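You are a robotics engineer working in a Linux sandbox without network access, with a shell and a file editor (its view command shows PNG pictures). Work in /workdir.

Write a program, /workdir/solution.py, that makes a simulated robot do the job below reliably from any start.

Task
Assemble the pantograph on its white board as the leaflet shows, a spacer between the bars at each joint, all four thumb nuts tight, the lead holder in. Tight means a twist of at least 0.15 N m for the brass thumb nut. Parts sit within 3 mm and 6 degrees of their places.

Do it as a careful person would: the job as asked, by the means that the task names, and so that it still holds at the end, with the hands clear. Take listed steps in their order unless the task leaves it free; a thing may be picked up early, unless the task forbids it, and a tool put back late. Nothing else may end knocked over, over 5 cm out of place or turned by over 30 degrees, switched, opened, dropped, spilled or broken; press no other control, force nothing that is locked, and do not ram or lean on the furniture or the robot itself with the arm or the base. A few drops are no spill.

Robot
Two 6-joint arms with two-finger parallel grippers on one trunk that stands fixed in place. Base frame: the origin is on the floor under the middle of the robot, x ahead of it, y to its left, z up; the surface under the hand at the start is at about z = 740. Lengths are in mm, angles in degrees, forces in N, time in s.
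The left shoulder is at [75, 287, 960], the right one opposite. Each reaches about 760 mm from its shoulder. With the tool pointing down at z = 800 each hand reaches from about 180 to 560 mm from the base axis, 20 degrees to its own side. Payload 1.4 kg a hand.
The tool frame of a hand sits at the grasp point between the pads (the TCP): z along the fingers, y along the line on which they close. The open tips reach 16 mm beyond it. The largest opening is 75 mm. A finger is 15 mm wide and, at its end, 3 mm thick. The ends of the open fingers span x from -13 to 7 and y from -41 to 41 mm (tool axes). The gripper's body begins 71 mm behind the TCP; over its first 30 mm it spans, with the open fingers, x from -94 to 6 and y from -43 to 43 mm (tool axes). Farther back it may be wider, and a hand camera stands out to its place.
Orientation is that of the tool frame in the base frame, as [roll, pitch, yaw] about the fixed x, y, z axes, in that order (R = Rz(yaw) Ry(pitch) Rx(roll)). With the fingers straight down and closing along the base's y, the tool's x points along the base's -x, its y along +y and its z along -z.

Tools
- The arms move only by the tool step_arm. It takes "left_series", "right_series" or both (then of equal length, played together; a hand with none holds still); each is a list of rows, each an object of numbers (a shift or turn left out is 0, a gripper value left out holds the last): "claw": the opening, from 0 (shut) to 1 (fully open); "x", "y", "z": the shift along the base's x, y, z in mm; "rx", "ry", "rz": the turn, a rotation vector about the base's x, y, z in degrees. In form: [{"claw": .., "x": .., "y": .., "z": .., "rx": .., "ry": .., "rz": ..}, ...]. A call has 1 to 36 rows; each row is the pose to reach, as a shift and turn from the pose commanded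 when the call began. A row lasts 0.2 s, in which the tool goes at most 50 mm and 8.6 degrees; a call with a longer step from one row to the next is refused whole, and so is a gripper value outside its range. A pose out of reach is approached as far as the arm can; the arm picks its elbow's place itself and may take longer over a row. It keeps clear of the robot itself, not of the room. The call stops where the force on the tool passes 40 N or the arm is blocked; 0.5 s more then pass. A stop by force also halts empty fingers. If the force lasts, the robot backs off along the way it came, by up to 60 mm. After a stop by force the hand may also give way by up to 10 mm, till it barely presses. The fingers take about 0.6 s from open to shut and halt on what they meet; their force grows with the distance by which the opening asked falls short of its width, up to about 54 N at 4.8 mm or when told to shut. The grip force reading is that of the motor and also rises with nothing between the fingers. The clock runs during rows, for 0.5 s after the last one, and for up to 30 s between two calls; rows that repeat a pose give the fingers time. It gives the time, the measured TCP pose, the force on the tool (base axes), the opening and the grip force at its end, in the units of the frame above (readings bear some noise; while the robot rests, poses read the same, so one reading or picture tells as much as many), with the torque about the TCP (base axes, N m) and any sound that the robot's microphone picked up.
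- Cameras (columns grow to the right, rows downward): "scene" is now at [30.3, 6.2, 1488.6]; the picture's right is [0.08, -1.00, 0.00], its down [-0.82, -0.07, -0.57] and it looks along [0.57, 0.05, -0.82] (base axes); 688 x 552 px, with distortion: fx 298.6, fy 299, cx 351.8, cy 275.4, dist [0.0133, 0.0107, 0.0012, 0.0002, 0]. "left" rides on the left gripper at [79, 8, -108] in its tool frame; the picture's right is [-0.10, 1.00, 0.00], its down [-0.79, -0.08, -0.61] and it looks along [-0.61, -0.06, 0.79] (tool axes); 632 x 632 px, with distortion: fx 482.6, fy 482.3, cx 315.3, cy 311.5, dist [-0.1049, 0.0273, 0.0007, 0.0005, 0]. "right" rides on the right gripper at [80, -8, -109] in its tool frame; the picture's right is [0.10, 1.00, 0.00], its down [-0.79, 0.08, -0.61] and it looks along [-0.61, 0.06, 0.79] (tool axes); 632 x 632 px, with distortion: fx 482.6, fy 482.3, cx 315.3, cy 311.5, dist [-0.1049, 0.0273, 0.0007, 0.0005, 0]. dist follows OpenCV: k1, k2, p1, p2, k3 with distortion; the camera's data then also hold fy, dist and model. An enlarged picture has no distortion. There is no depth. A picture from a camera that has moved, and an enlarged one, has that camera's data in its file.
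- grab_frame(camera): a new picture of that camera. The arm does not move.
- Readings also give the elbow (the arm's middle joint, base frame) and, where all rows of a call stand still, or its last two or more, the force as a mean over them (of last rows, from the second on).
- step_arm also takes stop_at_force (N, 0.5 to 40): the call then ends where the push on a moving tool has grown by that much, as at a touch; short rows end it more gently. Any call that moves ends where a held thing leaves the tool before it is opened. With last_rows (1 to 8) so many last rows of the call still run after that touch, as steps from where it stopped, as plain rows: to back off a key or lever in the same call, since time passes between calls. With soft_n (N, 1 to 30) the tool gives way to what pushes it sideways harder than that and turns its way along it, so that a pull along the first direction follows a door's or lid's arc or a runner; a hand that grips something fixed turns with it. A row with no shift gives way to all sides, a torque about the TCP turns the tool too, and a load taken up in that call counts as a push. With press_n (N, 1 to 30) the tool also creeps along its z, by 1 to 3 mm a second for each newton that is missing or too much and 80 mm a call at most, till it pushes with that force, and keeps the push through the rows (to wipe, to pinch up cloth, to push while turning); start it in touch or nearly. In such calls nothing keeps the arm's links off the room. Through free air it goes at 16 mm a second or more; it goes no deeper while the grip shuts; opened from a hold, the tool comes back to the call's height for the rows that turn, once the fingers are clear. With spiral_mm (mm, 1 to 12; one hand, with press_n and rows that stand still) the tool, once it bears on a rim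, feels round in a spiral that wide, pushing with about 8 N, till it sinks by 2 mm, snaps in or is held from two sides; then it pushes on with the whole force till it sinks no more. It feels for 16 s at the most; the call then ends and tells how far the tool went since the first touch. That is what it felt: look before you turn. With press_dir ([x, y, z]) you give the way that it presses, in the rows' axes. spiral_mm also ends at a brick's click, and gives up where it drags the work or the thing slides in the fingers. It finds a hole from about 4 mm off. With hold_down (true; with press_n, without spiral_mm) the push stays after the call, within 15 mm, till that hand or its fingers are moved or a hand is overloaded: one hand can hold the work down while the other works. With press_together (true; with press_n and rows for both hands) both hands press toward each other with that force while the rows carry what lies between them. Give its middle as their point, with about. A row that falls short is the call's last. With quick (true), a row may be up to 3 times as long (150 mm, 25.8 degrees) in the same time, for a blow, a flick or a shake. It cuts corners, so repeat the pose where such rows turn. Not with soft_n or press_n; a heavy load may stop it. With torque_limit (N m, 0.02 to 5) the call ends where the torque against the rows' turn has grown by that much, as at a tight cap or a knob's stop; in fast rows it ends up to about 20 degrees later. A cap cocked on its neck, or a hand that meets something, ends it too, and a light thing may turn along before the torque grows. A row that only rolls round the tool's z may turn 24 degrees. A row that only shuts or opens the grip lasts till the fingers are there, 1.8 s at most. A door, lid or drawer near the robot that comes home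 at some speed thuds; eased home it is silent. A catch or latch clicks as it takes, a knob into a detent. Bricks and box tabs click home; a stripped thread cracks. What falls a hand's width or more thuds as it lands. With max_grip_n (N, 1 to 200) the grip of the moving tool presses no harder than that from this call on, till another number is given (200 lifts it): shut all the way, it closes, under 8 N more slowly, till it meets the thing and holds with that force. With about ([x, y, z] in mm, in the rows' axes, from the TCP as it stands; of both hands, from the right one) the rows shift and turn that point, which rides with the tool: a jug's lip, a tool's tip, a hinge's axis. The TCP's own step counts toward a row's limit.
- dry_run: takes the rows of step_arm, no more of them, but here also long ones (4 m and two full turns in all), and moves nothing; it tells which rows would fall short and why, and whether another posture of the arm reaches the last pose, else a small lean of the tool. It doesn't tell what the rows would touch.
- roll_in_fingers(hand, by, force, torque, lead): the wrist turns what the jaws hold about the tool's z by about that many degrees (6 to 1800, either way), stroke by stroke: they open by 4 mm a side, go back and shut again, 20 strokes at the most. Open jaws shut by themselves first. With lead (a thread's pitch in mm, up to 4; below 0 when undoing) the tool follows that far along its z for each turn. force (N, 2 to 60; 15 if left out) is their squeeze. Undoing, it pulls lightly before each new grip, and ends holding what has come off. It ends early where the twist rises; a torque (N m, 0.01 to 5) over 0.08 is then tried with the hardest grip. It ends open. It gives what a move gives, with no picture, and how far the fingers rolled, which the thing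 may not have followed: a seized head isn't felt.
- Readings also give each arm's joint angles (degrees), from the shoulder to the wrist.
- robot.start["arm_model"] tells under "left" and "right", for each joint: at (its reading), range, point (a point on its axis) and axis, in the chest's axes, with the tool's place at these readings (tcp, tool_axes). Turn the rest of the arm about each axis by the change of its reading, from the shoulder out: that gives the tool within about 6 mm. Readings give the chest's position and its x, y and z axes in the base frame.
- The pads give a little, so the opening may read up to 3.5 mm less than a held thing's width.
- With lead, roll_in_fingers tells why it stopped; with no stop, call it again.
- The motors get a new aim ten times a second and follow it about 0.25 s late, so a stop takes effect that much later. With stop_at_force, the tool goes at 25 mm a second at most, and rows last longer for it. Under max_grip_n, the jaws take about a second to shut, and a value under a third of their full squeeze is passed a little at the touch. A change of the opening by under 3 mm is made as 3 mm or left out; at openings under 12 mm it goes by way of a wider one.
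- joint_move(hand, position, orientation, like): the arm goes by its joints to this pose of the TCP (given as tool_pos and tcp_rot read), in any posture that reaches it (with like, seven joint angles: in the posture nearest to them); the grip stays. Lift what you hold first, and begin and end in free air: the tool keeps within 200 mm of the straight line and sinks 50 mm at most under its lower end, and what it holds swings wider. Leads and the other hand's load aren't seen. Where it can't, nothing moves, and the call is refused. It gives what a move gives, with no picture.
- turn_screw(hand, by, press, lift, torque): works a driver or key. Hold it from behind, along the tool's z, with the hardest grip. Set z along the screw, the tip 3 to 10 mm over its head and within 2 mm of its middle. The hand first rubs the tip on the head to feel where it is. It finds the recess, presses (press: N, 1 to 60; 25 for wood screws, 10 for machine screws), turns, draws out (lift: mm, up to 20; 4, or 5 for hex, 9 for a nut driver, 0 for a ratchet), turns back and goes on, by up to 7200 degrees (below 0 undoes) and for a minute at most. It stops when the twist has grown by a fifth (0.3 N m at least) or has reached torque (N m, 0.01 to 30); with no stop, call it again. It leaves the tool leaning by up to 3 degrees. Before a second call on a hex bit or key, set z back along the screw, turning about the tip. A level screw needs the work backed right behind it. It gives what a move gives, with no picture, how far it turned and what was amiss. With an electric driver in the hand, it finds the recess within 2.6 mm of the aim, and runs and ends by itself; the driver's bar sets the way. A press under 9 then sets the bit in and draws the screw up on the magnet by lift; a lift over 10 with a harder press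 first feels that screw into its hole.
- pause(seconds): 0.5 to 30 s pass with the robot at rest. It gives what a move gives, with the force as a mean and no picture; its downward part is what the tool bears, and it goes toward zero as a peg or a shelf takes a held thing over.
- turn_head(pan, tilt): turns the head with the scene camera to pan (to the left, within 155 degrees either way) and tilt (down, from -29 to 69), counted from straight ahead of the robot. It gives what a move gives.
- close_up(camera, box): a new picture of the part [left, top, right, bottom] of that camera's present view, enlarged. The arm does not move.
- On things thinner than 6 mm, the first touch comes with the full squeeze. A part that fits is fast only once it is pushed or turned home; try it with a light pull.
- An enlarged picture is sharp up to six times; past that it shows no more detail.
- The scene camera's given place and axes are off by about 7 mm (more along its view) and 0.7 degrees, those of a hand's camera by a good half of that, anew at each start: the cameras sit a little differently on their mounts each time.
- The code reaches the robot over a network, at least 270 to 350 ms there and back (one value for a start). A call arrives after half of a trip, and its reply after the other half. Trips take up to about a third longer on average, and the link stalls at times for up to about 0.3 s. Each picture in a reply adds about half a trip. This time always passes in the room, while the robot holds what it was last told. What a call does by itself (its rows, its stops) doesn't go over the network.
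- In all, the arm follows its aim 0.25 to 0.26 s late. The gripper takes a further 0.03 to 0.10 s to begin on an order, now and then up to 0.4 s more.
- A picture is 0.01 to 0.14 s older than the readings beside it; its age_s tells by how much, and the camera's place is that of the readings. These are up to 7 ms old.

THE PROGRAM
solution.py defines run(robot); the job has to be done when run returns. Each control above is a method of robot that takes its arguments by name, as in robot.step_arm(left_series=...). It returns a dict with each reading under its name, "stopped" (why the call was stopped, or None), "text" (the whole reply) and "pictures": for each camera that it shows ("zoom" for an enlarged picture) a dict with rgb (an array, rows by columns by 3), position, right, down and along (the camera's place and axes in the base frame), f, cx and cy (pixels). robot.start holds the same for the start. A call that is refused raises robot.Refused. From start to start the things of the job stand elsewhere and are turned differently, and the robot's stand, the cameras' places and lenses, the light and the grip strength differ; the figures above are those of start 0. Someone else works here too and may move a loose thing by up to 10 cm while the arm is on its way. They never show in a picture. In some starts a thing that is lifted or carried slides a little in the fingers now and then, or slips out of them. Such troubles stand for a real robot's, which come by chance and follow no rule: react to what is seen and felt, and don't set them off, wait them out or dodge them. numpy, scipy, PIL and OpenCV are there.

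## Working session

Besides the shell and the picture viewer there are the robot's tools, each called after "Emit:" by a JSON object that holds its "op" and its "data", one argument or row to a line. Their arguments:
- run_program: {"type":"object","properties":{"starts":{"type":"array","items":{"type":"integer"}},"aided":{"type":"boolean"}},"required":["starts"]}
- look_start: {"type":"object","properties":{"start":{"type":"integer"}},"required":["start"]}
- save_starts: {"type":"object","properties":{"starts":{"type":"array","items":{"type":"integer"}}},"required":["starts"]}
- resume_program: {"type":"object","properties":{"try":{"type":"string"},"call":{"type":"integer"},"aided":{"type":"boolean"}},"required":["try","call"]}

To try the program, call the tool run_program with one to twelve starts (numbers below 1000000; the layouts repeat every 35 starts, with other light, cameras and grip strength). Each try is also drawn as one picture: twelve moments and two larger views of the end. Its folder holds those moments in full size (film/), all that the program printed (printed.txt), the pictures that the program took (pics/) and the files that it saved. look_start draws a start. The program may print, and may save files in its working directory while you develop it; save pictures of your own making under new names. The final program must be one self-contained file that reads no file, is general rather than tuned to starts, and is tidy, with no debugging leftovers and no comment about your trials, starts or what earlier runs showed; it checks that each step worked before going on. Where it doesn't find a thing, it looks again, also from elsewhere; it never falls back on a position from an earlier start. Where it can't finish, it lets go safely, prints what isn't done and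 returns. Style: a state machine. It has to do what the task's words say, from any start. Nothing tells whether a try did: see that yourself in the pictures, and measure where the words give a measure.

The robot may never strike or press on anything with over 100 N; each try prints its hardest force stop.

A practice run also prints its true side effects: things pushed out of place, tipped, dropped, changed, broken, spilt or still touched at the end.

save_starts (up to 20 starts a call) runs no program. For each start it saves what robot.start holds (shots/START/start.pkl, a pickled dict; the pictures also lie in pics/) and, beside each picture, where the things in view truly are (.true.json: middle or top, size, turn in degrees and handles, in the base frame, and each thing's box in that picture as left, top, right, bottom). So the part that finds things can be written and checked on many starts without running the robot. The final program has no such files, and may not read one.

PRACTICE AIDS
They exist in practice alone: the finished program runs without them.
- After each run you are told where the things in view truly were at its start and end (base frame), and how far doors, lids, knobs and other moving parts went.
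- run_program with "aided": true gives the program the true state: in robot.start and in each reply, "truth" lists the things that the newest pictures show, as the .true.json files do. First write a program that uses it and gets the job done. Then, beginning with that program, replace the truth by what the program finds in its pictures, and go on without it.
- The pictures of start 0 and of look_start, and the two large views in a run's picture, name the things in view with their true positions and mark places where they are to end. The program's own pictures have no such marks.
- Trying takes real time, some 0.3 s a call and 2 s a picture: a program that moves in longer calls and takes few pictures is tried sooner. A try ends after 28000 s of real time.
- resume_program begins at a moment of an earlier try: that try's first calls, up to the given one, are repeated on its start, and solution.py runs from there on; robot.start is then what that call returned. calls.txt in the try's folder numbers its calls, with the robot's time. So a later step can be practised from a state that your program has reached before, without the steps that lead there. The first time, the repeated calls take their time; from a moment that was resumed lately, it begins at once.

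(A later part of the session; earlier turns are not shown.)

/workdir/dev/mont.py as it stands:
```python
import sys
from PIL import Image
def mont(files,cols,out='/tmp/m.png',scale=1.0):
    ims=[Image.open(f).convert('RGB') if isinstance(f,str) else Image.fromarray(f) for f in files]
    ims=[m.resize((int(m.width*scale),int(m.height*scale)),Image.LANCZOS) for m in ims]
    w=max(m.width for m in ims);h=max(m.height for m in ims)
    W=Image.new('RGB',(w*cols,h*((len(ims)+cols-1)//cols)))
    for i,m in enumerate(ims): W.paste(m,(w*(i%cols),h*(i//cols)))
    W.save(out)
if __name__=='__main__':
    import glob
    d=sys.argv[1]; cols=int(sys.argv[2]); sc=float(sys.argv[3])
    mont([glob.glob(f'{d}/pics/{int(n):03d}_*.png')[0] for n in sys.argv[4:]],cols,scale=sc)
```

```bash
cd /workdir; cat dev/parts.py dev/fit.py
```

```text
LINK_X, LINK_Y = 90.0, 61.0
LINK = math.hypot(LINK_X, LINK_Y)
ROW = -83.0
SPOTS = {"anchor": (ROW, 2 * LINK_Y), "tracer": (ROW, 0.0), "pencil": (ROW, -2 * LINK_Y),
         "left": (ROW + LINK_X, LINK_Y), "right": (ROW + LINK_X, -LINK_Y), "top": (ROW + 2 * LINK_X, 0.0)}
BOARD_TOP, POCKET_DEPTH = 16.0, 6.0


def make_board():
    shape = Shape().box([-125, -148, -BOARD_TOP], [125, 148, 0], foot=False)
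    shape.solids = []
    at = SPOTS["anchor"]
    shape.ring(14, 2, at=at).ring(9, 12, at=at).rod(9, 5, 12, at).rod(3, 14, 28, at).ring(2, 30, at=at)
    return shape.drum(14, 0, 2, at).drum(9, 2, 12, at).drum(3, 12, 30, at)


def make_pocket(outer=11.4, inner=10.4, chamfer=1.0, depth=POCKET_DEPTH):
    shape = Shape()
    for out in (EX, EY, -EX, -EY):
        along = np.cross(EZ, out)
        shape.line(out * outer - along * 10, out * outer + along * 10)
        for z, reach in ((chamfer, 8.0), (depth, 5.5)):
            middle = out * inner - EZ * z
            shape.line(middle - along * reach, middle + along * reach, EZ, -out, mode=CONCAVE)
    return shape


def make_pivot(block=18.0, r=0.9, stud=3.0, length=47.0, tip=2.0):
    shape = Shape().box([-10, -10, 0], [10, 10, block], r)
    shape.ring(stud, block, mode=CONCAVE)
    return shape.rod(stud, block + 1, length - 1.5).ring(tip, length).drum(3, block, length)


def make_socket(block=28.0, r=0.3, sleeve=7.0, length=41.0, lip=6.0):
    shape = Shape().box([-10, -10, 0], [10, 10, block], r)
    shape.rod(sleeve, block + 0.5, length - 2).ring(lip, length).ring(sleeve, block, mode=CONCAVE)
    return shape.drum(sleeve, block, length)


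def make_spacer(radius=10.0, hole=3.3, height=4.0):
    shape = Shape().ring(radius, height).ring(radius, 0, up=-1).ring(hole, height, out=0).ring(hole, 0, up=-1, out=0)
    return shape.rod(radius, 0.5, height - 0.5).drum(radius, 0, height)


def make_nut(radius=12.3, hole=3.3, foot=4.0, height=13.0):
    shape = Shape().ring(radius, height).ring(radius, foot, up=-1).ring(hole, height, out=0)
    return shape.rod(radius, foot + 0.5, height - 0.5).drum(radius, foot, height).drum(7, 0, foot)
def visible_edges(view, things, covers=(), spacing=4.0):
    """Edge points of the things that the view shows: points, tangents and outward directions."""
    eye = view.camera[:3, 3]
    found = [(np.zeros((0, 3)),) * 3]
    for shape, T in things:
        stride = int(np.clip(spacing / view.scale(T[:3, 3]) / Shape.STEP, 1, 24))
        points, tangents, outward = shape.outline(apply(inv(T), eye), stride)
        found.append((apply(T, points), tangents @ T[:3, :3].T, outward @ T[:3, :3].T))
    points, tangents, outward = (np.concatenate(part) for part in zip(*found))
    local = apply(inv(view.camera), points)
    keep = (local[:, 2] > 30) & (np.abs(local[:, :2]).max(1) < 1.3 * local[:, 2]) & view.inside(view.project(points), 5)
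    points, tangents, outward = points[keep], tangents[keep], outward[keep]
    keep = ~hidden(points, eye, list(things) + list(covers))
    return points[keep], tangents[keep], outward[keep]


def edge_normals(view, points, tangents):
    pixels = view.project(points)
    along = view.project(points + 0.2 * tangents) - pixels
    along /= np.linalg.norm(along, axis=-1, keepdims=True) + 1e-9
    return pixels, np.stack([-along[..., 1], along[..., 0]], -1)


def edge_strength(tensor, pixels, normals):
    """Between 0 and 1: how clearly an edge of that direction runs through each pixel."""
    J = sample(tensor, pixels)
    nx, ny = normals[..., 0], normals[..., 1]
    across = np.maximum(J[..., 0] * nx * nx + 2 * J[..., 1] * nx * ny + J[..., 2] * ny * ny, 0)
    height = np.sqrt(across)
    return height / (height + 0.08) * (across / (J[..., 0] + J[..., 2] + 1e-5)) ** 3


def nearest_edges(view, pixels, normals, reach):
    """For each point the offset along its normal to the likeliest edge, and that edge's height."""
    steps = np.arange(-math.ceil(reach) - 2, math.ceil(reach) + 3.0)
    along = normals[:, ::-1] * [1, -1]
    line = pixels[:, None] + steps[None, :, None] * normals[:, None]
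    profile = sum(sample(view.tone, line + k * along[:, None]) for k in (-2.0, -1.0, 0.0, 1.0, 2.0)) / 5
    slope = np.sqrt(((profile[:, 2:] - profile[:, :-2]) ** 2).mean(2))
    before, middle, after = slope[:, :-2], slope[:, 1:-1], slope[:, 2:]
    peak = (middle >= before) & (middle > after)
    merit = peak * middle / (middle + 0.1) * np.exp(-0.7 * (steps[2:-2] / reach) ** 2)
    best = np.arange(len(pixels)), merit.argmax(1)
    shift = 0.5 * (before[best] - after[best]) / (before[best] - 2 * middle[best] + after[best] - 1e-9)
    return steps[2:-2][best[1]] + np.clip(shift, -0.5, 0.5), middle[best] * peak[best]


def twist(frame, vector):
    """The motion by a shift (mm) and a turn (degrees) that are given in a frame."""
    return frame @ pose(rot(vector[3:]), vector[:3]) @ inv(frame)


def moved(things, motion):
    return [(shape, motion @ T, *rest) for shape, T, *rest in things]


@dataclass
class Fit:
    motion: np.ndarray
    vector: np.ndarray
    spread: np.ndarray
    support: float
    count: int


def fit_edges(shots, frame, sigma, start=None, reach=(6, 4, 3, 2, 2), noise=1.0):
    """Moves things as one body till their edges lie on those in the pictures.

    Each shot is a view, the things to fit in it and the things that may cover them.
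    sigma is the expected size of the motion along and about the axes of the frame.
    """
    vector = np.zeros(6) if start is None else np.array(start, float)
    prior = np.diag(1 / np.maximum(sigma, 1e-4) ** 2)
    information, support, count = prior, 0.0, 0
    for width in reach:
        motion = twist(frame, vector)
        rows, misses, heights = [np.zeros((0, 6))], [np.zeros(0)], [np.zeros(0)]
        for view, things, covers in shots:
            points, tangents, _ = visible_edges(view, moved(things, motion), covers)
            if not len(points):
                continue
            pixels, normals = edge_normals(view, points, tangents)
            miss, height = nearest_edges(view, pixels, normals, width)
            rest = apply(inv(motion), points)
            rows.append(np.column_stack([((view.project(apply(twist(frame, vector + 0.02 * e), rest)) - pixels)
                                          * normals).sum(1) / 0.02 for e in np.eye(6)]))
            misses.append(miss)
            heights.append(height)
        J, miss, height = np.concatenate(rows), np.concatenate(misses), np.concatenate(heights)
        count = len(miss)
        if count < 8:
            return Fit(motion, vector, np.asarray(sigma, float), 0.0, count)
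        trust = height ** 2 / (height ** 2 + 0.04 ** 2) / noise ** 2
        step = np.zeros(6)
        for tolerance in np.geomspace(width * 0.6, max(0.6, width * 0.25), 5):
            weight = trust / (1 + ((miss - J @ step) / tolerance) ** 2) ** 2
            information = J.T @ (J * weight[:, None]) + prior
            step = np.linalg.solve(information, J.T @ (weight * miss) - prior @ vector)
        vector = vector + step
        support = float(np.mean((np.abs(miss - J @ step) < 1.2) & (height > 0.025)))
    return Fit(twist(frame, vector), vector, np.sqrt(np.diag(np.linalg.inv(information))), support, count)


def search_edges(view, things, frame, vectors, covers=(), blur=1.5, limit=260):
    """The edge strength that the things gather under each of many trial motions."""
    points, tangents, _ = visible_edges(view, things, covers)
    if len(points) < 8:
        return np.zeros(len(vectors))
    chosen = np.linspace(0, len(points) - 1, min(limit, len(points))).astype(int)
    local, ways = apply(inv(frame), points[chosen]), tangents[chosen] @ frame[:3, :3]
    scores = []
    for part in np.array_split(np.asarray(vectors, float), len(vectors) // 1500 + 1):
        turn = frame[:3, :3] @ Rotation.from_rotvec(np.radians(part[:, 3:])).as_matrix()
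        trial = local @ turn.transpose(0, 2, 1) + apply(frame, part[:, :3])[:, None]
        pixels, normals = edge_normals(view, trial, ways @ turn.transpose(0, 2, 1))
        scores.append((edge_strength(view.tensor(blur), pixels, normals) * view.inside(pixels)).mean(1))
    return np.concatenate(scores)


def grid(*ranges):
    """All combinations of the values -half ... half in steps, for pairs (half, step)."""
    axes = [np.arange(-int(half / step), int(half / step) + 1) * step if half else [0.0] for half, step in ranges]
    return np.array(list(itertools.product(*axes)), float)
```

```bash
cd /workdir; cat dev/arm.py dev/harness.py dev/build.py
```

```text
FINGER_NEAR, FINGER_TIP, FULL_OPENING = 5.5, 16.0, 75.0
FINGER_SLICES = ((16.0, -4.5, 2.6), (-10.3, -27.0, 7.3), (-35.0, -52.0, 16.5), (-54.0, -96.0, 26.0))
ERROR_MEAN = np.r_[0, 0, 0, 0, -1.4, 0, np.zeros(6), 0, 0.04, 0.1, 0.2, 0.2, 0, np.zeros(6)]
ERROR_SIGMA = np.r_[9, 9, 5, 0.7, 0.7, 1.0, 1, 1.5, 1.5, 3, 3, 4, 1e-3, 0.04, 0.1, 0.3, 0.4, 1e-3, 1, 1, 1, 0.4, 0.4, 0.4]


@functools.lru_cache(maxsize=64)
def gripper_shape(gap, side=0):
    """The fingers and their body in the tool's frame; given a side, the wrist and the camera too."""
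    shape = Shape()
    for s in (1, -1):
        for lower, upper in zip(FINGER_SLICES, FINGER_SLICES[1:]):
            shape.hull([[x, s * (gap / 2 + y), z] for z, far, thick in (lower, upper)
                        for x in (FINGER_NEAR, far) for y in (0, thick)])
    half = max(gap / 2 + 27, 46)
    shape.block([-97, -half, -92], [7, half, -54])
    if not side:
        return shape
    shape.block([-96, -30, -150], [-14, 30, -92])
    shape.block([-125, -50, -275], [0, 50, -145]).block([-20, 8 * side - 6, -127], [80, 8 * side + 6, -111])
    return shape.hull([[x, 8 * side + y, z] for x, z in ((70, -115), (88, -101), (102, -119), (84, -133))
                       for y in (-13, 13)])


def finger_outline(gap):
    """The edges of the fingertips as the hand's own camera sees them."""
    shape = Shape()
    for s in (1, -1):
        points = [[FINGER_NEAR, s * (gap / 2 + y), z] for z, y in ((13.7, 3.0), (-10.3, 7.3), (-19.3, 10.7))]
            shape.line(a, b, EX)
        for _ in range(8):
            shape.line([FINGER_NEAR, s * (gap / 2 + 1.55), 15.95], [FINGER_NEAR, s * (gap / 2 + 2.05), 15.95], EX)
    return shape


class Arm:
    """One arm. All poses given to it and by it are true ones; it learns how they differ from its readings."""

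    def __init__(self, robot, hand):
        self.robot, self.hand = robot, hand
        self.read = forward(hand, np.delete(robot.start["arm_model"][hand]["at"], 2))
        self.aim = self.read.copy()
        self.told_mount = inv(self.read) @ View(robot.start["pictures"][hand]).told
        self.mount = self.told_mount.copy()
        self.lens = View(robot.start["pictures"][hand])
        self.error, self.samples = ERROR_MEAN.copy(), []
        self.play = np.zeros(6)
        self.gap = robot.start[hand + "_finger_gap"]
        self.force, self.torque, self.squeeze = np.zeros(3), np.zeros(3), 0.0
        self.reply = robot.start

    def modelled(self, read, error):
        q, _ = inverse(self.hand, read)
        bent = forward(self.hand, q + error[6:12] + error[12:18] * gravity_loads(self.hand, q))
        change = difference(bent, forward(self.hand, q))
        return twist(pose(None, arm_base(self.hand)), error[:6]) @ displaced(read, change) @ displaced(np.eye(4), error[18:])

    def actual(self, read):
        return displaced(self.modelled(read, self.error), self.play)

    def reading_for(self, T, rounds=3):
        read = T
        for _ in range(rounds):
            read = displaced(read, difference(T, self.actual(read)))
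        return read

    @property
    def pose(self):
        return self.actual(self.read)

    @property
    def target(self):
        return self.actual(self.aim)

    @property
    def shape(self):
        return gripper_shape(round(self.gap), SIDE[self.hand])

    @property
    def cover(self):
        return gripper_shape(round(self.gap)), self.pose, 1.0

    def learn(self, read, measured, spread):
        """Adds a measured tool pose to the calibration and solves it anew."""
        self.samples.append((read, measured, 1 / np.hypot([0.8, 0.8, 0.45, 0.14, 0.14, 0.14], spread)))
        for _ in range(2):
            rows, misses = [], []
            for seen, true, weight in self.samples:
                here = self.modelled(seen, self.error)
                miss = difference(true, here) * weight
                trust = 1.0 if len(self.samples) < 5 else 1 / math.sqrt(1 + (miss @ miss) / 30)
                rows.append(trust * weight[:, None] * np.column_stack(
                    [difference(self.modelled(seen, self.error + 0.01 * e), here) / 0.01 for e in np.eye(24)]))
                misses.append(trust * miss)
            J, prior = np.concatenate(rows), np.diag(ERROR_SIGMA ** -2.0)
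            self.error = self.error + np.linalg.solve(
                J.T @ J + prior, J.T @ np.concatenate(misses) - prior @ (self.error - ERROR_MEAN))
        self.play = np.zeros(6)

    def reach_margin(self, T):
        """How far a pose lies within the arm's reach: about millimetres or degrees, below 0 outside it."""
        q, spare = inverse(self.hand, self.reading_for(T, 2))
        return min(spare, np.min(q - JOINT_LOW), np.min(JOINT_HIGH - q))

    def note(self, reply):
        self.reply = reply
        angles = reply[self.hand + "_tcp_rot"]
        self.read = pose(turn(2, angles[2]) @ turn(1, angles[1]) @ turn(0, angles[0]), reply[self.hand + "_tool_pos"])
        self.gap, self.squeeze = reply[self.hand + "_finger_gap"], reply[self.hand + "_grip_force"]
        self.force, self.torque = np.array(reply[self.hand + "_wrist_force"]), np.array(reply[self.hand + "_ft_torque"])

    def play_rows(self, poses, gaps=None, **options):
        """Runs poses as rows, 36 a call. Returns why it was stopped, or None."""
        longest = np.array([45.0, 8.0]) * (3 if options.get("quick") else 1)
        steps, last = [], self.aim
        for T, gap in zip(poses, np.broadcast_to(np.nan if gaps is None else gaps, len(poses))):
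            change = difference(self.reading_for(T), last)
            count = max(1, math.ceil(max(np.linalg.norm(change.reshape(2, 3), axis=1) / longest)))
            steps += [(displaced(last, change * (k + 1) / count), gap) for k in range(count)]
            last = steps[-1][0]
        reads, gaps = zip(*steps)
        for first in range(0, len(reads), 36):
            rows = []
            for read, gap in zip(reads[first:first + 36], gaps[first:first + 36]):
                row = dict(zip(("x", "y", "z", "rx", "ry", "rz"), map(float, difference(read, self.aim))))
                rows.append(row if np.isnan(gap) else dict(row, claw=float(np.clip(gap / FULL_OPENING, 0, 1))))
            self.note(self.robot.step_arm(**{self.hand + "_series": rows}, **options))
            self.aim = reads[first + len(rows) - 1]
            if self.reply["stopped"] or "out of reach" in self.reply["text"]:
                self.aim = self.read.copy()
                return self.reply["stopped"] or "out of reach"
        return None

    def move(self, T, speed=120.0, gap=None, hold=0, **options):
        """Goes straight to a pose, at about that many millimetres a second."""
        start = self.target
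        change = difference(T, start)
        count = math.ceil(max(np.linalg.norm(change[:3]) / (0.2 * speed), np.linalg.norm(change[3:]) / 5.0, 1e-3))
        shares = np.arange(1, count + 1) / count
        if count > 3:
            shares = 0.5 * shares + 0.25 * (1 - np.cos(np.pi * shares))
        return self.play_rows([displaced(start, change * k) for k in shares] + [T] * hold, gap, **options)

    def resync(self):
        """Rests in free air, where the arm comes to its aim, and so learns what that aim is."""
        self.play_rows([self.target] * 10)
        self.aim = self.read.copy()

    def grip(self, gap, rows=1, **options):
        return self.play_rows([self.target] * rows, gap, **options)

    def look(self, point=None, span=70.0):
        """A picture from the hand's camera, enlarged round a point if one is given."""
        self.lens.camera = self.pose @ self.mount
        view = take_picture(self.robot, self.hand, self.lens, point, span)
        self.read = view.told @ inv(self.told_mount)
        view.camera = self.pose @ self.mount
        return view


def take_picture(robot, camera, lens, point, span):
    if point is None:
        return View(robot.grab_frame(camera=camera)["pictures"][camera])
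    half = np.clip(span / 2 * lens.scale(point), lens.size[0] / 12, lens.size[0] / 2 - 1) * lens.size / lens.size[0]
    centre = np.clip(lens.project(point), half, lens.size - half)
    box = [int(round(v)) for v in (*(centre - half), *(centre + half))]
    return View(robot.close_up(camera=camera, box=box)["pictures"]["zoom"])
import io as _io
import pickle as _pickle
import time as _time


class Spy:
    """Dev only: counts calls, keeps a log, saves and loads checkpoints."""
    def __init__(self, robot, calls=0):
        self._robot, self.calls, self.start, self.Refused = robot, calls, robot.start, robot.Refused
        self.file = open("log.txt", "a")
        self.raw = open("raw.txt", "a")
        self.now = robot.start.get("time_s", 0)
        self.truth = {}
        self.see(robot.start)

    def see(self, reply):
        self.now = reply.get("time_s", self.now)
        if "truth" in reply:
            self.last_truth = reply["truth"]

    def __getattr__(self, name):
        if name.startswith("__"):
        method = getattr(self._robot, name)
        def call(**k):
            self.calls += 1
            reply = method(**k)
            self.see(reply)
            plain = ("time_s", "chest", "head pan") + tuple(h + k for h in ("left", "right") for k in (
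                "_tool_pos", "_tcp_rot", "_wrist_force", "_mean force", "_ft_torque", "_finger_gap", "_grip_force", "_joint angles", "_elbow", " joints allow"))
            odd = [l for l in reply["text"].split("\n") if l.strip() and not l.startswith(plain + ("stops so far",))] if name not in ("grab_frame", "close_up") else []
            if odd:
                log("TEXT", name, odd)
            hands = [h for h in ("left", "right") if h + "_series" in k or k.get("hand") == h]
            print(self.calls, self.now, name, {q: (len(v) if q.endswith("series") else v) for q, v in k.items()},
                  *[reply.get(h + q) for h in hands for q in ("_tool_pos", "_tcp_rot", "_wrist_force", "_ft_torque", "_finger_gap", "_grip_force")], file=self.raw, flush=True)
            return reply
        return call


def log(*a):
    np.set_printoptions(suppress=True, linewidth=200, precision=2)
    a = [round(float(v), 2) if isinstance(v, (float, np.floating)) else v for v in a]
    print(f"[{SPY.calls} {SPY.now:.0f}s]", *a, file=SPY.file, flush=True)


def save_state(obj, tag):
    class P(_pickle.Pickler):
        def persistent_id(self, o):
            if isinstance(o, Spy):
                return "robot"
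            if isinstance(o, type) and globals().get(o.__name__) is o and o.__module__ == Spy.__module__:
                return o.__name__
            if isinstance(o, np.ndarray) and o.ndim == 3 and o.shape[0] > 400:
                return "image"
    with open(f"state_{SPY.calls:04d}_{tag}.pkl", "wb") as f:
        P(f).dump(obj)


def load_state(path):
    class U(_pickle.Unpickler):
        def persistent_load(self, key):
            return SPY if key == "robot" else None if key == "image" else globals()[key]
    return U(open(path, "rb")).load()


def spy(robot, calls=0):
    global SPY
    SPY = Spy(robot, calls)
    return SPY


def overlay(view, things, covers=(), name=""):
    img = ((view.rgb / 255.) ** 0.7 * 255).astype(np.uint8)
    for u in view.project(visible_edges(view, things, covers)[0]):
        cv2.circle(img, (int(u[0] * 16), int(u[1] * 16)), 10, (255, 0, 255), -1, cv2.LINE_AA, 4)
    cv2.imwrite(f"ov_{SPY.calls:04d}{name}.jpg", img[..., ::-1])
import sys,os
D=os.path.dirname(os.path.abspath(__file__))
src='\n\n'.join(open(D+'/'+f).read() for f in open(D+'/order.txt').read().split()+sys.argv[1:])
open(D+'/../solution.py','w').write(src)
compile(src,'solution.py','exec')
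```

```bash
cd /workdir; cat dev/e2lib.py dev/devlib.py dev/ov.py
```

```text
def board_things(B):
    return [(BOARD_SHAPE, B)] + [(POCKET, B @ pose(None, [*SPOTS[k], 0])) for k in SPOTS if k != 'anchor']
BOARD_SHAPE, POCKET = make_board(), make_pocket()

def joint_path(a, T, step=5):
    q0=inverse(a.hand,a.aim)[0]; q1=inverse(a.hand,a.reading_for(T))[0]
    n=int(np.abs(q1-q0).max()/step)+3
    a.play_rows([a.actual(forward(a.hand,q0+(q1-q0)*k/n)) for k in range(1,n+1)])

def park(a):
    s=SIDE[a.hand]; joint_path(a,pose(tool_rot(62*s,10),[180,525*s,975]))

def find_mount(a):
    shots=[]
    for gap in (FULL_OPENING, 20.0):
        a.grip(gap,5)
        v=a.look(apply(a.pose,[5,0,3]),gap+50)
        v.camera=a.told_mount
        shots.append((v,[(finger_outline(a.gap),np.eye(4))],()))
    F=pose(a.told_mount[:3,:3],[FINGER_NEAR,0,10])
    G=grid((9,0.5),(9,0.5),(9,2.25),(0,1),(0,1),(0,1))
    s=sum(search_edges(v,th,F,G,blur=2.5) for v,th,_ in shots)
    f=fit_edges(shots,F,np.array([5,5,5,.4,.4,.4]),start=G[s.argmax()],reach=(8,6,4,3,2,2))
    a.mount=inv(f.motion)@a.told_mount
    log(a.hand,'mount',f.vector,f.spread,f.support,f.count)
    for i,(v,th,_) in enumerate(shots): overlay(v,moved(th,f.motion),name=f'f{i}')

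def sight(a,things,wide):
    v=a.look()
    cov=[a.cover]
    F=pose(v.camera[:3,:3],a.pose[:3,3])
    G=grid((22,2),(22,2),(8,8),(0,1),(0,1),(6,2)) if wide else grid((8,1),(8,1),(0,8),(0,1),(0,1),(2,1))
    s=search_edges(v,things,F,G,cov,blur=3.0 if wide else 2.0,limit=150)
    fits=[fit_edges([(v,things,cov)],F,np.array([9,9,9,5,5,5.]),start=G[k],reach=(14,10,8,6,4,3,2,2) if wide else (8,6,4,3,2,2)) for k in np.argsort(-s)[:4 if wide else 2]]
    f=max(fits,key=lambda f:f.support)
    T=inv(f.motion)@a.pose
    log(a.hand,'sight',difference(T,a.pose),f.spread,f.support,f.count)
    overlay(v,moved(things,f.motion),cov)
    return T,f

def aimed(a,p,yaw,pitch):
    return pose(tool_rot(heading(np.asarray(p)-arm_base(a.hand))+yaw,pitch),p)

def calibrate(a,B,first=True):
    s=SIDE[a.hand]; th=board_things(B)
    plan=[((0,20*s,85),0,5),((-50,-60*s,60),35,15),((-50,-30*s,60),-40,-10),((-10,0,55),0,35),((40,40*s,60),-30,20),((40,0,70),30,25),((20,60*s,70),70,0),((20,60*s,70),-70,0)]
    for i,(p,yaw,pitch) in enumerate(plan):
        p=apply(B,p)
        for pt in np.arange(pitch,50,5):
            T=aimed(a,p,yaw,pt)
            if a.reach_margin(T)>5: break
        else:
            log('skip',i); continue
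        if i==0 and first: joint_path(a,shifted(T,[0,0,70])); a.move(T); find_mount(a); a.grip(75,4)
        else: a.move(T,hold=2)
        M,f=sight(a,th,i<2)
        if f.support>0.5: a.learn(a.read,M,2*f.spread)
    log(a.error)

def status(a,tag):
    log(tag,'pos',a.pose[:3,3],'lag',difference(a.read,a.aim),'F',a.force,'T',a.torque,'gap',a.gap,a.squeeze)

def truth(name):
    return [t for t in SPY.last_truth if name in t['name']]


PIVOT,SPACER,NUT=make_pivot(),make_spacer(),make_nut()

def find(a,shape,T,sigma,span=70,search=None,others=(),tag=''):
    v=a.look(apply(T,shape.solids[0][1]),span)
    cov=[a.cover]+list(others)
    G=grid((6,0.5),(6,0.5),(0,1),(0,1),(0,1),(0,1)) if search is None else search
    s=search_edges(v,[(shape,T)],T,G,cov,blur=2.5)
    f=fit_edges([(v,[(shape,T)],cov)],T,np.array(sigma,float),start=G[s.argmax()],reach=(8,6,4,3,2,2))
    log('find',tag,f.vector,f.spread,f.support,f.count)
    overlay(v,[(shape,f.motion@T)],cov)
    return f.motion@T

def settle(a,T,tol=0.5,n=5):
    a.move(T,speed=40,hold=1)
    out=[]
    for _ in range(n):
        e=difference(a.pose,T); out.append(e[:3])
        if np.linalg.norm(e[:2])<tol and abs(e[2])<1.5: break
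        if np.linalg.norm(e[:3])>3: a.aim=a.read.copy(); a.move(T,hold=1); continue
        a.play_rows([shifted(a.target,-0.7*e[:3])]*2)
    log('settle',*out)

def gripped_at(a,point,yaw,pitch,tool):
    T=aimed(a,point,yaw,pitch)
    return shifted(T,-T[:3,:3]@np.array(tool,float))

def pick(a,shape,P,height,tool,gap,pitch,sigma,name):
    T=gripped_at(a,apply(P,[0,0,height]),0,pitch,tool)
    a.move(shifted(a.target,[0,0,max(0,850-a.target[2,3])]))
    a.move(shifted(T,[0,0,850-T[2,3]]),gap=gap)
    settle(a,shifted(T,[0,0,32]),3)
    P=find(a,shape,P,sigma,tag=name)
    T=gripped_at(a,apply(P,[0,0,height]),0,pitch,tool)
    settle(a,T,1.0)
    a.grip(0,1); status(a,'shut')
    H=inv(a.pose)@P
    a.move(shifted(T,[0,0,40]),speed=60,hold=1); status(a,'lifted')
    P=find(a,shape,a.pose@H,[2,2,1,3,3,sigma[5]],span=55,search=grid((2,0.4),(2,0.4),(0,1),(0,1),(0,1),(0,1)),tag=name+' held')
    H2=inv(a.pose)@P
    log('held',H2[:3,3],difference(H2,H))
    a.move(shifted(T,[0,0,850-T[2,3]]))
    return H2

def fix(a,things):
    v=a.look()
    cov=[a.cover]+things[1]
    F=pose(v.camera[:3,:3],a.pose[:3,3])
    f=fit_edges([(v,things[0],cov)],F,np.array([1.5,1.5,1.5,.3,.3,.3]),reach=(10,8,6,4,3,2,2))
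    T=inv(f.motion)@a.pose
    log('fix',difference(T,a.pose),f.spread,f.support,f.count)
    overlay(v,moved(things[0],f.motion),cov)
    a.play=a.play+difference(T,a.pose)

def about(T,axis,angle,dz=0.0):
    return pose(None,[axis[0],axis[1],dz])@flat(0,0,0,angle)@pose(None,[-axis[0],-axis[1],0])@T

def nut_truth():
    return [(t['centre'],t['yaw'],t['tilt'],t['foot_top_z']) for t in SPY.last_truth if ('nut' in t['name'] or 'black' in t['name']) and t['centre'][1]>0]
import os,json,glob,pickle
from PIL import Image
from kin import *
from mont import mont
np.set_printoptions(suppress=True,linewidth=170,precision=2)
D=os.path.dirname(os.path.abspath(__file__))
for _f in open(D+'/order.txt').read().split()[1:]:
    exec(compile(open(D+'/'+_f).read(),_f,'exec'))
def loadpic(run,n):
    f=glob.glob(f'/workdir/runs/{run}*/pics/{n:03d}_*.png')[0]
    p=json.load(open(f[:-4]+'.json')); p['rgb']=np.array(Image.open(f).convert('RGB')); return p
def loadlog(run):
    return pickle.load(open(glob.glob(f'/workdir/runs/{run}*/log.pkl')[0],'rb'))
def draw(view,things,covers=(),up=1,img=None,col=(255,0,255),gamma=0.7):
    if img is None:
        img=cv2.resize(((view.rgb/255.)**gamma*255).astype(np.uint8),None,fx=up,fy=up,interpolation=cv2.INTER_CUBIC)
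    p=view.project(visible_edges(view,things,covers)[0])
    for u in (p+0.5)*up-0.5: cv2.circle(img,(int(u[0]*16),int(u[1]*16)),10,col,-1,cv2.LINE_AA,4)
    return img
import sys,glob
from mont import mont
d=glob.glob('/workdir/runs/'+sys.argv[1]+'*')[0]
fs=[]
for n in sys.argv[4:]:
    if n[0]=='p': fs+=sorted(glob.glob(f'{d}/pics/{int(n[1:]):03d}_*.png'))
    elif n[0]=='f': fs+=[sorted(glob.glob(f'{d}/film/*.png')+glob.glob(f'{d}/film/*.jpg'))[int(n[1:])]]
    else: fs+=sorted(glob.glob(f'{d}/ov_{int(n):04d}*.jpg'))
mont(fs,int(sys.argv[2]),scale=float(sys.argv[3]))
```

```bash
cd /workdir; ls runs; ls runs/008_start0 runs/008_start0/pics; cat shots/0/pics/000_scene.true.json | head -c 6000; echo; ls shots | wc -l; cat dev/mont.py
```

```text
003_start9
004_start9
005_start10
006_start10
007_start10
007_start3
008_start0
008_start1
008_start12
008_start13
008_start19
008_start25
008_start3
008_start32
008_start4
008_start5
008_start7
008_start9
009_start31
010_start31
011_start31
012_start31
013_start31
014_start31
015_start31
016_start31
017_start31
018_start31
019_start31
020_start31
runs/008_start0:
calls.txt
film
film.png
pics
printed.txt
solution.py

runs/008_start0/pics:
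000_left.json
000_left.png
000_right.json
000_right.png
000_scene.json
000_scene.png
006_scene.json
006_scene.png
007_zoom.json
007_zoom.png
008_zoom.json
008_zoom.png
009_zoom.json
009_zoom.png
{"time_s": 0.0, "things": [{"name": "pantograph board", "centre": [565.0, 92.0, 763.0], "size": [296.0, 250.0, 46.0], "yaw": -95.0, "tilt": 0, "foot_top_z": [740.0, 786.0], "box": [316, 230, 393, 309]}, {"name": "long brown bar", "centre": [553.0, 375.0, 764.0], "size": [243.0, 22.0, 6.0], "yaw": 0.0, "tilt": 0, "foot_top_z": [761.0, 767.0], "box": [232, 244, 257, 293]}, {"name": "short pale bar", "centre": [553.0, 435.0, 764.0], "size": [135.0, 22.0, 6.0], "yaw": 0.0, "tilt": 0, "foot_top_z": [761.0, 767.0], "box": [217, 256, 233, 275]}, {"name": "long blue bar", "centre": [553.0, 493.0, 764.0], "size": [243.0, 22.0, 6.0], "yaw": 0.0, "tilt": 0, "foot_top_z": [761.0, 767.0], "box": [191, 269, 208, 289]}, {"name": "short pale bar", "centre": [553.0, 317.0, 764.0], "size": [135.0, 22.0, 6.0], "yaw": 0.0, "tilt": 0, "foot_top_z": [761.0, 767.0], "box": [257, 241, 275, 278]}, {"name": "black pivot", "centre": [652.0, -384.0, 750.0], "size": [20.0, 20.0, 47.0], "yaw": 115.0, "tilt": 90, "foot_top_z": [740.0, 760.0]}, {"name": "white spacer", "centre": [528.0, -125.0, 759.0], "size": [20.0, 20.0, 4.0], "yaw": -90.0, "tilt": 0, "foot_top_z": [757.0, 761.0], "box": [409, 275, 416, 281]}, {"name": "black pivot", "centre": [547.0, -333.0, 772.0], "size": [20.0, 20.0, 47.0], "yaw": 102.0, "tilt": 0, "foot_top_z": [749.0, 796.0]}, {"name": "white spacer", "centre": [528.0, -180.0, 759.0], "size": [20.0, 20.0, 4.0], "yaw": -90.0, "tilt": 0, "foot_top_z": [757.0, 761.0], "box": [427, 276, 434, 283]}, {"name": "black pivot", "centre": [702.0, -105.0, 772.0], "size": [20.0, 20.0, 47.0], "yaw":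 -12.0, "tilt": 0, "foot_top_z": [749.0, 796.0], "box": [401, 225, 409, 238]}, {"name": "white spacer", "centre": [528.0, -235.0, 759.0], "size": [20.0, 20.0, 4.0], "yaw": -90.0, "tilt": 0, "foot_top_z": [757.0, 761.0]}, {"name": "red tracer pivot", "centre": [631.0, -240.0, 772.0], "size": [20.0, 20.0, 47.0], "yaw": -93.0, "tilt": 0, "foot_top_z": [749.0, 796.0]}, {"name": "white spacer", "centre": [528.0, -290.0, 759.0], "size": [20.0, 20.0, 4.0], "yaw": -90.0, "tilt": 0, "foot_top_z": [757.0, 761.0]}, {"name": "green pencil socket", "centre": [654.0, -296.0, 769.0], "size": [20.0, 20.0, 41.0], "yaw": -69.0, "tilt": 0, "foot_top_z": [749.0, 790.0]}, {"name": "orange lead holder", "centre": [670.0, -235.0, 803.0], "size": [12.0, 12.0, 100.0], "yaw": -90.0, "tilt": 1, "foot_top_z": [753.0, 853.0], "box": [447, 222, 455, 238]}, {"name": "brass thumb nut", "centre": [448.0, -125.0, 755.0], "size": [25.0, 25.0, 13.0], "yaw": -90.0, "tilt": 0, "foot_top_z": [749.0, 762.0], "box": [408, 297, 417, 306]}]}
35
import sys
from PIL import Image
def mont(files,cols,out='/tmp/m.png',scale=1.0):
    ims=[Image.open(f).convert('RGB') if isinstance(f,str) else Image.fromarray(f) for f in files]
    ims=[m.resize((int(m.width*scale),int(m.height*scale)),Image.LANCZOS) for m in ims]
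    w=max(m.width for m in ims);h=max(m.height for m in ims)
    W=Image.new('RGB',(w*cols,h*((len(ims)+cols-1)//cols)))
    for i,m in enumerate(ims): W.paste(m,(w*(i%cols),h*(i//cols)))
    W.save(out)
if __name__=='__main__':
    import glob
    d=sys.argv[1]; cols=int(sys.argv[2]); sc=float(sys.argv[3])
    mont([glob.glob(f'{d}/pics/{int(n):03d}_*.png')[0] for n in sys.argv[4:]],cols,scale=sc)
```

```bash
cd /workdir; cat dev/e4.py dev/e7.py dev/e8.py dev/e9.py; cat dev/e1.py dev/exp.py
```

```text
def run(robot):
    robot=spy(robot,66)
    arms,B=load_state('/workdir/runs/010_start31/state_0066_cal.pkl')
    a=arms['right']
    a.resync(); a.move(aimed(a,[440,20,830],0,15))
    H=pick(a,PIVOT,flat(414,-168,749,128),31,(0,0,8),26,15,[4,4,4,0.01,0.01,4],'pivot')
    goal=B@flat(ROW,0,-6)
    cands=[goal@flat(0,0,0,k*90) for k in range(4)]
    goal=max(cands,key=lambda g:a.reach_margin(g@inv(H))-0.5*abs(inverse('right',g@inv(H))[0][5]))
    T=goal@inv(H)
    a.move(shifted(T,[0,0,850-T[2,3]])); a.move(shifted(T,[0,0,24]),hold=3)
    fix(a,(board_things(B),[(PIVOT,a.pose@H,1.0)]))
    settle(a,shifted(T,[0,0,9]))
    fix(a,(board_things(B),[(PIVOT,a.pose@H,1.0)]))
    P=find(a,PIVOT,a.pose@H,[1,1,1,2,2,2],span=55,search=np.zeros((1,6)),tag='over')
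    H=inv(a.pose)@P; T=goal@inv(H)
    settle(a,shifted(T,[0,0,8]))
    save_state((arms,B,H,goal),'over')
    T2=pose(T[:3,:3],[*a.target[:2,3],T[2,3]])
    for d in (3,-3):
        a.move(shifted(T2,[0,0,d]),speed=8); status(a,f'down{d}'); log(difference(a.pose@H,goal))
    P=find(a,PIVOT,a.pose@H,[1,1,1,2,2,2],span=55,search=np.zeros((1,6)),tag='in')
    a.move(shifted(T,[0,0,0]),speed=8)
    a.grip(26,2); a.move(shifted(T,[0,0,45]),speed=60)
    P=find(a,PIVOT,goal,[1,1,1,2,2,2],span=70,search=np.zeros((1,6)),tag='left'); log(truth('black'))
    save_state((arms,B,goal),'pivot')
    a.play[:]=0
    H=pick(a,SPACER,flat(378,-125,757),2,(0,0,9),34,15,[4,4,4,0.01,0.01,0.01],'spacer')
    tip=apply(goal,[0,0,47])
    T=max([flat(*tip,y)@inv(H) for y in range(0,360,10)],key=lambda T:a.reach_margin(T)-0.5*abs(inverse('right',T)[0][5]))
    a.move(shifted(T,[0,0,850-T[2,3]])); a.move(shifted(T,[0,0,10]),hold=3)
    fix(a,(board_things(B)+[(PIVOT,goal)],[(SPACER,a.pose@H,1.0)]))
    settle(a,shifted(T,[0,0,3]))
    P=find(a,PIVOT,goal,[1,1,.3,.01,.01,2],span=70,search=np.zeros((1,6)),others=[(SPACER,a.pose@H,1.0)],tag='stud')
    T=shifted(T,P[:3,3]-goal[:3,3])
    settle(a,shifted(T,[0,0,2]))
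    T2=pose(T[:3,:3],[*a.target[:2,3],T[2,3]])
    for d in (-3,-7,-16):
        a.move(shifted(T2,[0,0,d]),speed=8); status(a,f'down{d}'); log(difference(a.pose,T))
    a.look(a.pose[:3,3],70)
    a.grip(34,2); a.move(shifted(T,[0,0,25]),speed=60); a.look(apply(goal,[0,0,25]),70); log(truth('spacer'))
    save_state((arms,B,goal),'spacer')
    a.play[:]=0
    H=pick(a,NUT,flat(298,-125,749),8.5,(0.5,0,11),38,0,[4,4,4,0.01,0.01,0.01],'nut')
    T=max([flat(*tip,y)@inv(H) for y in range(0,360,10)],key=lambda T:a.reach_margin(T)-0.5*abs(inverse('right',T)[0][5]))
    a.move(shifted(T,[0,0,850-T[2,3]])); a.move(shifted(T,[0,0,10]),hold=3)
    fix(a,(board_things(B)+[(PIVOT,goal)],[(NUT,a.pose@H,1.0)]))
    settle(a,shifted(T,[0,0,3]))
    P=find(a,PIVOT,goal,[1,1,.3,.01,.01,2],span=70,search=np.zeros((1,6)),others=[(NUT,a.pose@H,1.0)],tag='stud')
    T=shifted(T,P[:3,3]-goal[:3,3])
    settle(a,shifted(T,[0,0,2]))
    save_state((arms,B,goal,H,T),'nutover')
    T2=pose(T[:3,:3],[*a.target[:2,3],T[2,3]])
    for d in (-1,-3,-5,-8):
        a.move(shifted(T2,[0,0,d]),speed=8); status(a,f'down{d}'); log(difference(a.pose,T))
    a.look(a.pose[:3,3],70); log(truth('nut'))
    save_state((arms,B,goal,H,T),'nut')
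def run(robot):
    robot=spy(robot,108)
    arms,B,goal=load_state('/workdir/runs/015_start31/state_0108_pivot.pkl')
    B[2,3]+=4; goal[2,3]+=4
    for a in arms.values(): a.error[2]+=4; a.play[:]=0
    robot.pause(seconds=1.3)
    a=arms['right']
    for y in (-125,-180,-235):
        H=pick(a,NUT,flat(298,y,749),8.5,(0.5,0,11),38,12,[4,4,4,0.01,0.01,0.01],'nut')
        a.move(shifted(a.target,[20,100,0]))
        if a.gap>15: break
    tip=apply(goal,[0,0,47])
    def best(yaw):
        return min([flat(*tip,y)@inv(H) for y in range(0,360,5)],key=lambda T:abs(inverse('right',T)[0][5]-yaw))
    T=best(0)
    a.move(shifted(T,[0,0,850-T[2,3]])); settle(a,shifted(T,[0,0,10]),2)
    fix(a,(board_things(B)+[(PIVOT,goal)],[(NUT,a.pose@H,1.0)]))
    P=find(a,PIVOT,goal,[1,1,.3,.01,.01,2],span=70,search=np.zeros((1,6)),others=[(NUT,a.pose@H,1.0)],tag='stud')
    N=find(a,NUT,a.pose@H,[1,1,1,1,1,.01],span=50,search=np.zeros((1,6)),tag='nut')
    H=inv(a.pose)@N; log('tilt',tilt(N))
    tip=apply(P,[0,0,47]); T=best(0)
    settle(a,shifted(T,[0,0,2.5]))
    save_state((arms,B,goal,H,T,tip),'nutover')
    T2=pose(T[:3,:3],[*a.target[:2,3],T[2,3]])
    for d in (-1,-3,-5,-8):
        a.move(shifted(T2,[0,0,d]),speed=8); status(a,f'down{d}'); log(difference(a.pose,T))
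    a.look(a.pose[:3,3],70); log(nut_truth())
    a.move(shifted(T2,[0,0,-5]),speed=8)
    save_state((arms,B,goal,H,T,tip),'nut')
    T2=shifted(T2,[0,0,-5])
    for k in range(3):
        a.play_rows([about(T2,tip,-30*k-6*i) for i in range(1,6)]); status(a,'turn')
    a.look(a.pose[:3,3],70); log(nut_truth())
    a.grip(33,2); a.move(about(T2,tip,-90,3))
    a.look(a.pose[:3,3],70); log(nut_truth())
    save_state((arms,B,goal,H,T,tip),'turned')
def run(robot):
    robot=spy(robot,144)
    arms,B,goal,H,T,tip=load_state('/workdir/runs/017_start31/state_0144_turned.pkl')
    a=arms['right']
    z=790.0
    def at(angle,z,pitch):
        return gripped_at(a,[tip[0],tip[1],z+8.5],angle,pitch,(0.5,0,11))
    now=-90
    for k in range(18):
        pitch,half=(12,95)
        step=(8 if k<2 else 20)
        n=int(abs(half-now)/step)+1
        a.play_rows([at(now+(half-now)*i/n,z,pitch) for i in range(1,n+1)]+[at(half,z,pitch)]*2,34,quick=step>8); e1=difference(a.pose,at(half,z,pitch))[:3]
        a.grip(0,1,max_grip_n=200 if k<3 else 25); e2=difference(a.pose,at(half,z,pitch))[:3]
        n=24 if k<4 else 12
        why=a.play_rows([at(half-2*half*i/n,z-0.5*i/n,pitch) for i in range(1,n+1)],torque_limit=0.25,quick=n<24)
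        log(k,e1,e2); status(a,'turned'); now=-half; z-=0.53
        if why:
            log('stopped',heading(-a.pose[:3,0])-heading(tip-arm_base('right')))
            a.grip(34,1); a.look(a.pose[:3,3],70); log(nut_truth()); break
        a.grip(34,1)
        if k%3==0:
            a.look(a.pose[:3,3],70); log(nut_truth())
            nz=[t[3][0] for t in nut_truth() if t[3][1]-t[3][0]<20]
            if nz and abs(nz[0]-z)>1: z=nz[0]
    save_state((arms,B,goal,H,T,tip),'turned')
def run(robot):
    robot=spy(robot,188)
    arms,B,goal,H,T,tip=load_state('/workdir/runs/019_start31/state_0197_turned.pkl')
    a=arms['right']
    a.note(robot.pause(seconds=1)); a.aim=a.read.copy()
    z=784.3
    def at(angle,pitch=12,dz=0):
        return gripped_at(a,[tip[0],tip[1],z+8.5+dz],angle,pitch,(0.5,0,11))
    def ang(): return heading(-a.pose[:3,0])-heading(tip-arm_base('right'))
    def brief(tag): log(tag,'ang',ang(),'lagrot',difference(a.read,a.aim)[5],'T',a.torque,'F',a.force,a.squeeze)
    def sweep(a0,a1,step,pitch=12,dz=0,**k):
        n=max(1,int(round(abs(a1-a0)/step)))
        return a.play_rows([at(a0+(a1-a0)*i/n,pitch,dz) for i in range(1,n+1)],**k)
    sweep(-95,95,20,gaps=34,quick=True); a.play_rows([at(95)]*2); a.grip(0,1,max_grip_n=30)
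    sweep(95,-45,8); brief('fast'); now=-45
    while now>-110:
        sweep(now,now-4,4); now-=4; brief('in')
        if a.torque[2]>0.26: break
    a.look(a.pose[:3,3],70); log(nut_truth())
    a.grip(34,1); brief('open'); a.look(a.pose[:3,3],70); log(nut_truth())
    sweep(now,-20,8); now=-20; a.grip(0,1); brief('regrip')
    for k in range(9):
        sweep(now,now+3,3); now+=3; brief('undo')
    sweep(now,now+40,8); now+=40; brief('undone')
    why=sweep(now,now-80,4,torque_limit=0.12); brief('limit .12'); now=ang()
    a.grip(34,1); a.look(a.pose[:3,3],70); log(nut_truth())
    a.move(at(-20,12)); a.move(at(-20,42),hold=2); a.grip(0,1); brief('regrip 42'); now=-20
    sweep(now,now+60,6,42); now+=60; brief('undone')
    sweep(now,now-30,6,42); now-=30; brief('free')
    why=sweep(now,now-60,4,42,torque_limit=0.12); brief('limit .12'); now=ang()
    for k in range(4):
        sweep(now,now-3,3,42); now-=3; brief('more')
        if a.torque[2]>0.3: break
    a.grip(34,1); a.look(a.pose[:3,3],70); log(nut_truth())
def run(robot):
    arms={h:Arm(robot,h) for h in SIDE}
    for h,a in arms.items():
        s=SIDE[h]
        T=pose(tool_rot(62*s,10),[180,525*s,975])
        q0=inverse(h,a.aim)[0]; q1=inverse(h,a.reading_for(T))[0]
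        n=int(np.abs(q1-q0).max()/5)+3
        a.play_rows([a.actual(forward(h,q0+(q1-q0)*k/n)) for k in range(1,n+1)])
    robot.turn_head(pan=0,tilt=56)
    v=take_picture(robot,'scene',None,None,0)
    B=np.array([t for t in robot.start['truth'] if t['name']=='pantograph board'][0]['centre'])
    M=np.array([t for t in robot.start['truth'] if t['name']=='long brown bar'][0]['centre'])
    take_picture(robot,'scene',v,B-[0,0,10],400)
    take_picture(robot,'scene',v,M+[0,30,-10],540)
    take_picture(robot,'scene',v,M+[0,-590,-10],540)
import time,pickle
def rd(r,h):
    return pose(Rotation.from_euler('xyz',r[h+'_tcp_rot'],degrees=True).as_matrix(),r[h+'_tool_pos'])
class X:
    def __init__(s,robot):
        s.robot=robot; s.r=robot.start; s.cmd={h:rd(robot.start,h) for h in SIDE}; s.log=[]; s.pic={}
    def go(s,h,T,claw=None,speed=30,hold=0,n=None,quiet=False,**kw):
        cmd=s.cmd
        d=T[:3,3]-cmd[h][:3,3]; w=rotvec(T[:3,:3]@cmd[h][:3,:3].T)
        n=n or max(1,int(np.ceil(max(np.linalg.norm(d)/speed,np.linalg.norm(w)/6))))
        rows=[]
        for k in list(range(1,n+1))+[n]*hold:
            row=dict(zip(('x','y','z','rx','ry','rz'),map(float,np.r_[d,w]*k/n)))
            if claw is not None: row['claw']=claw
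            rows.append(row)
        t=time.time()
        r=s.robot.step_arm(**{h+'_series':rows},**kw)
        cmd[h]=T
        M=rd(r,h)
        q=np.delete(r[h+'_joint angles'],2)
        if not quiet: print(h,'cmd',T[:3,3].round(1),'err',(M[:3,3]-T[:3,3]).round(1),rotvec(M[:3,:3]@T[:3,:3].T).round(1),'q',q,'F',r[h+'_wrist_force'],'gap',r[h+'_finger_gap'],r[h+'_grip_force'],r['stopped'],'t',r['time_s'])
        s.r=r
        return r
    def keep(s,r,c,tag):
        p=r['pictures'][c]
        s.log.append(dict(tag=tag,pic=p,r={k:v for k,v in s.r.items() if k not in('pictures','text')},truth=r.get('truth')))
        return p
    def grab(s,c,tag=''):
        s.pic[c]=s.keep(s.robot.grab_frame(camera=c),c,(c,tag)); return s.pic[c]
    def zoom(s,c,P,size,tag=''):
        p=s.pic[c]; d=np.array(P,float)-p['position']; z=d@p['along']
        u,v=p['cx']+p['f']*(d@p['right'])/z, p['cy']+p['f']*(d@p['down'])/z
        h=max(size/2*p['f']/z,40); H,W=p['rgb'].shape[:2]
        u=np.clip(u,h,W-h);v=np.clip(v,h*H/W,H-h*H/W)
        return s.keep(s.robot.close_up(camera=c,box=[int(u-h),int(v-h*H/W),int(u+h),int(v+h*H/W)]),'zoom',(c,tag))
    def save(s):
        pickle.dump(s.log,open('log.pkl','wb'))
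```

```bash
cd /workdir/dev; python3 mont.py ../runs/008_start0 2 1.0 6 7 8 9; cat ../runs/008_start0/printed.txt | head -60
```

```text
(no output)
```

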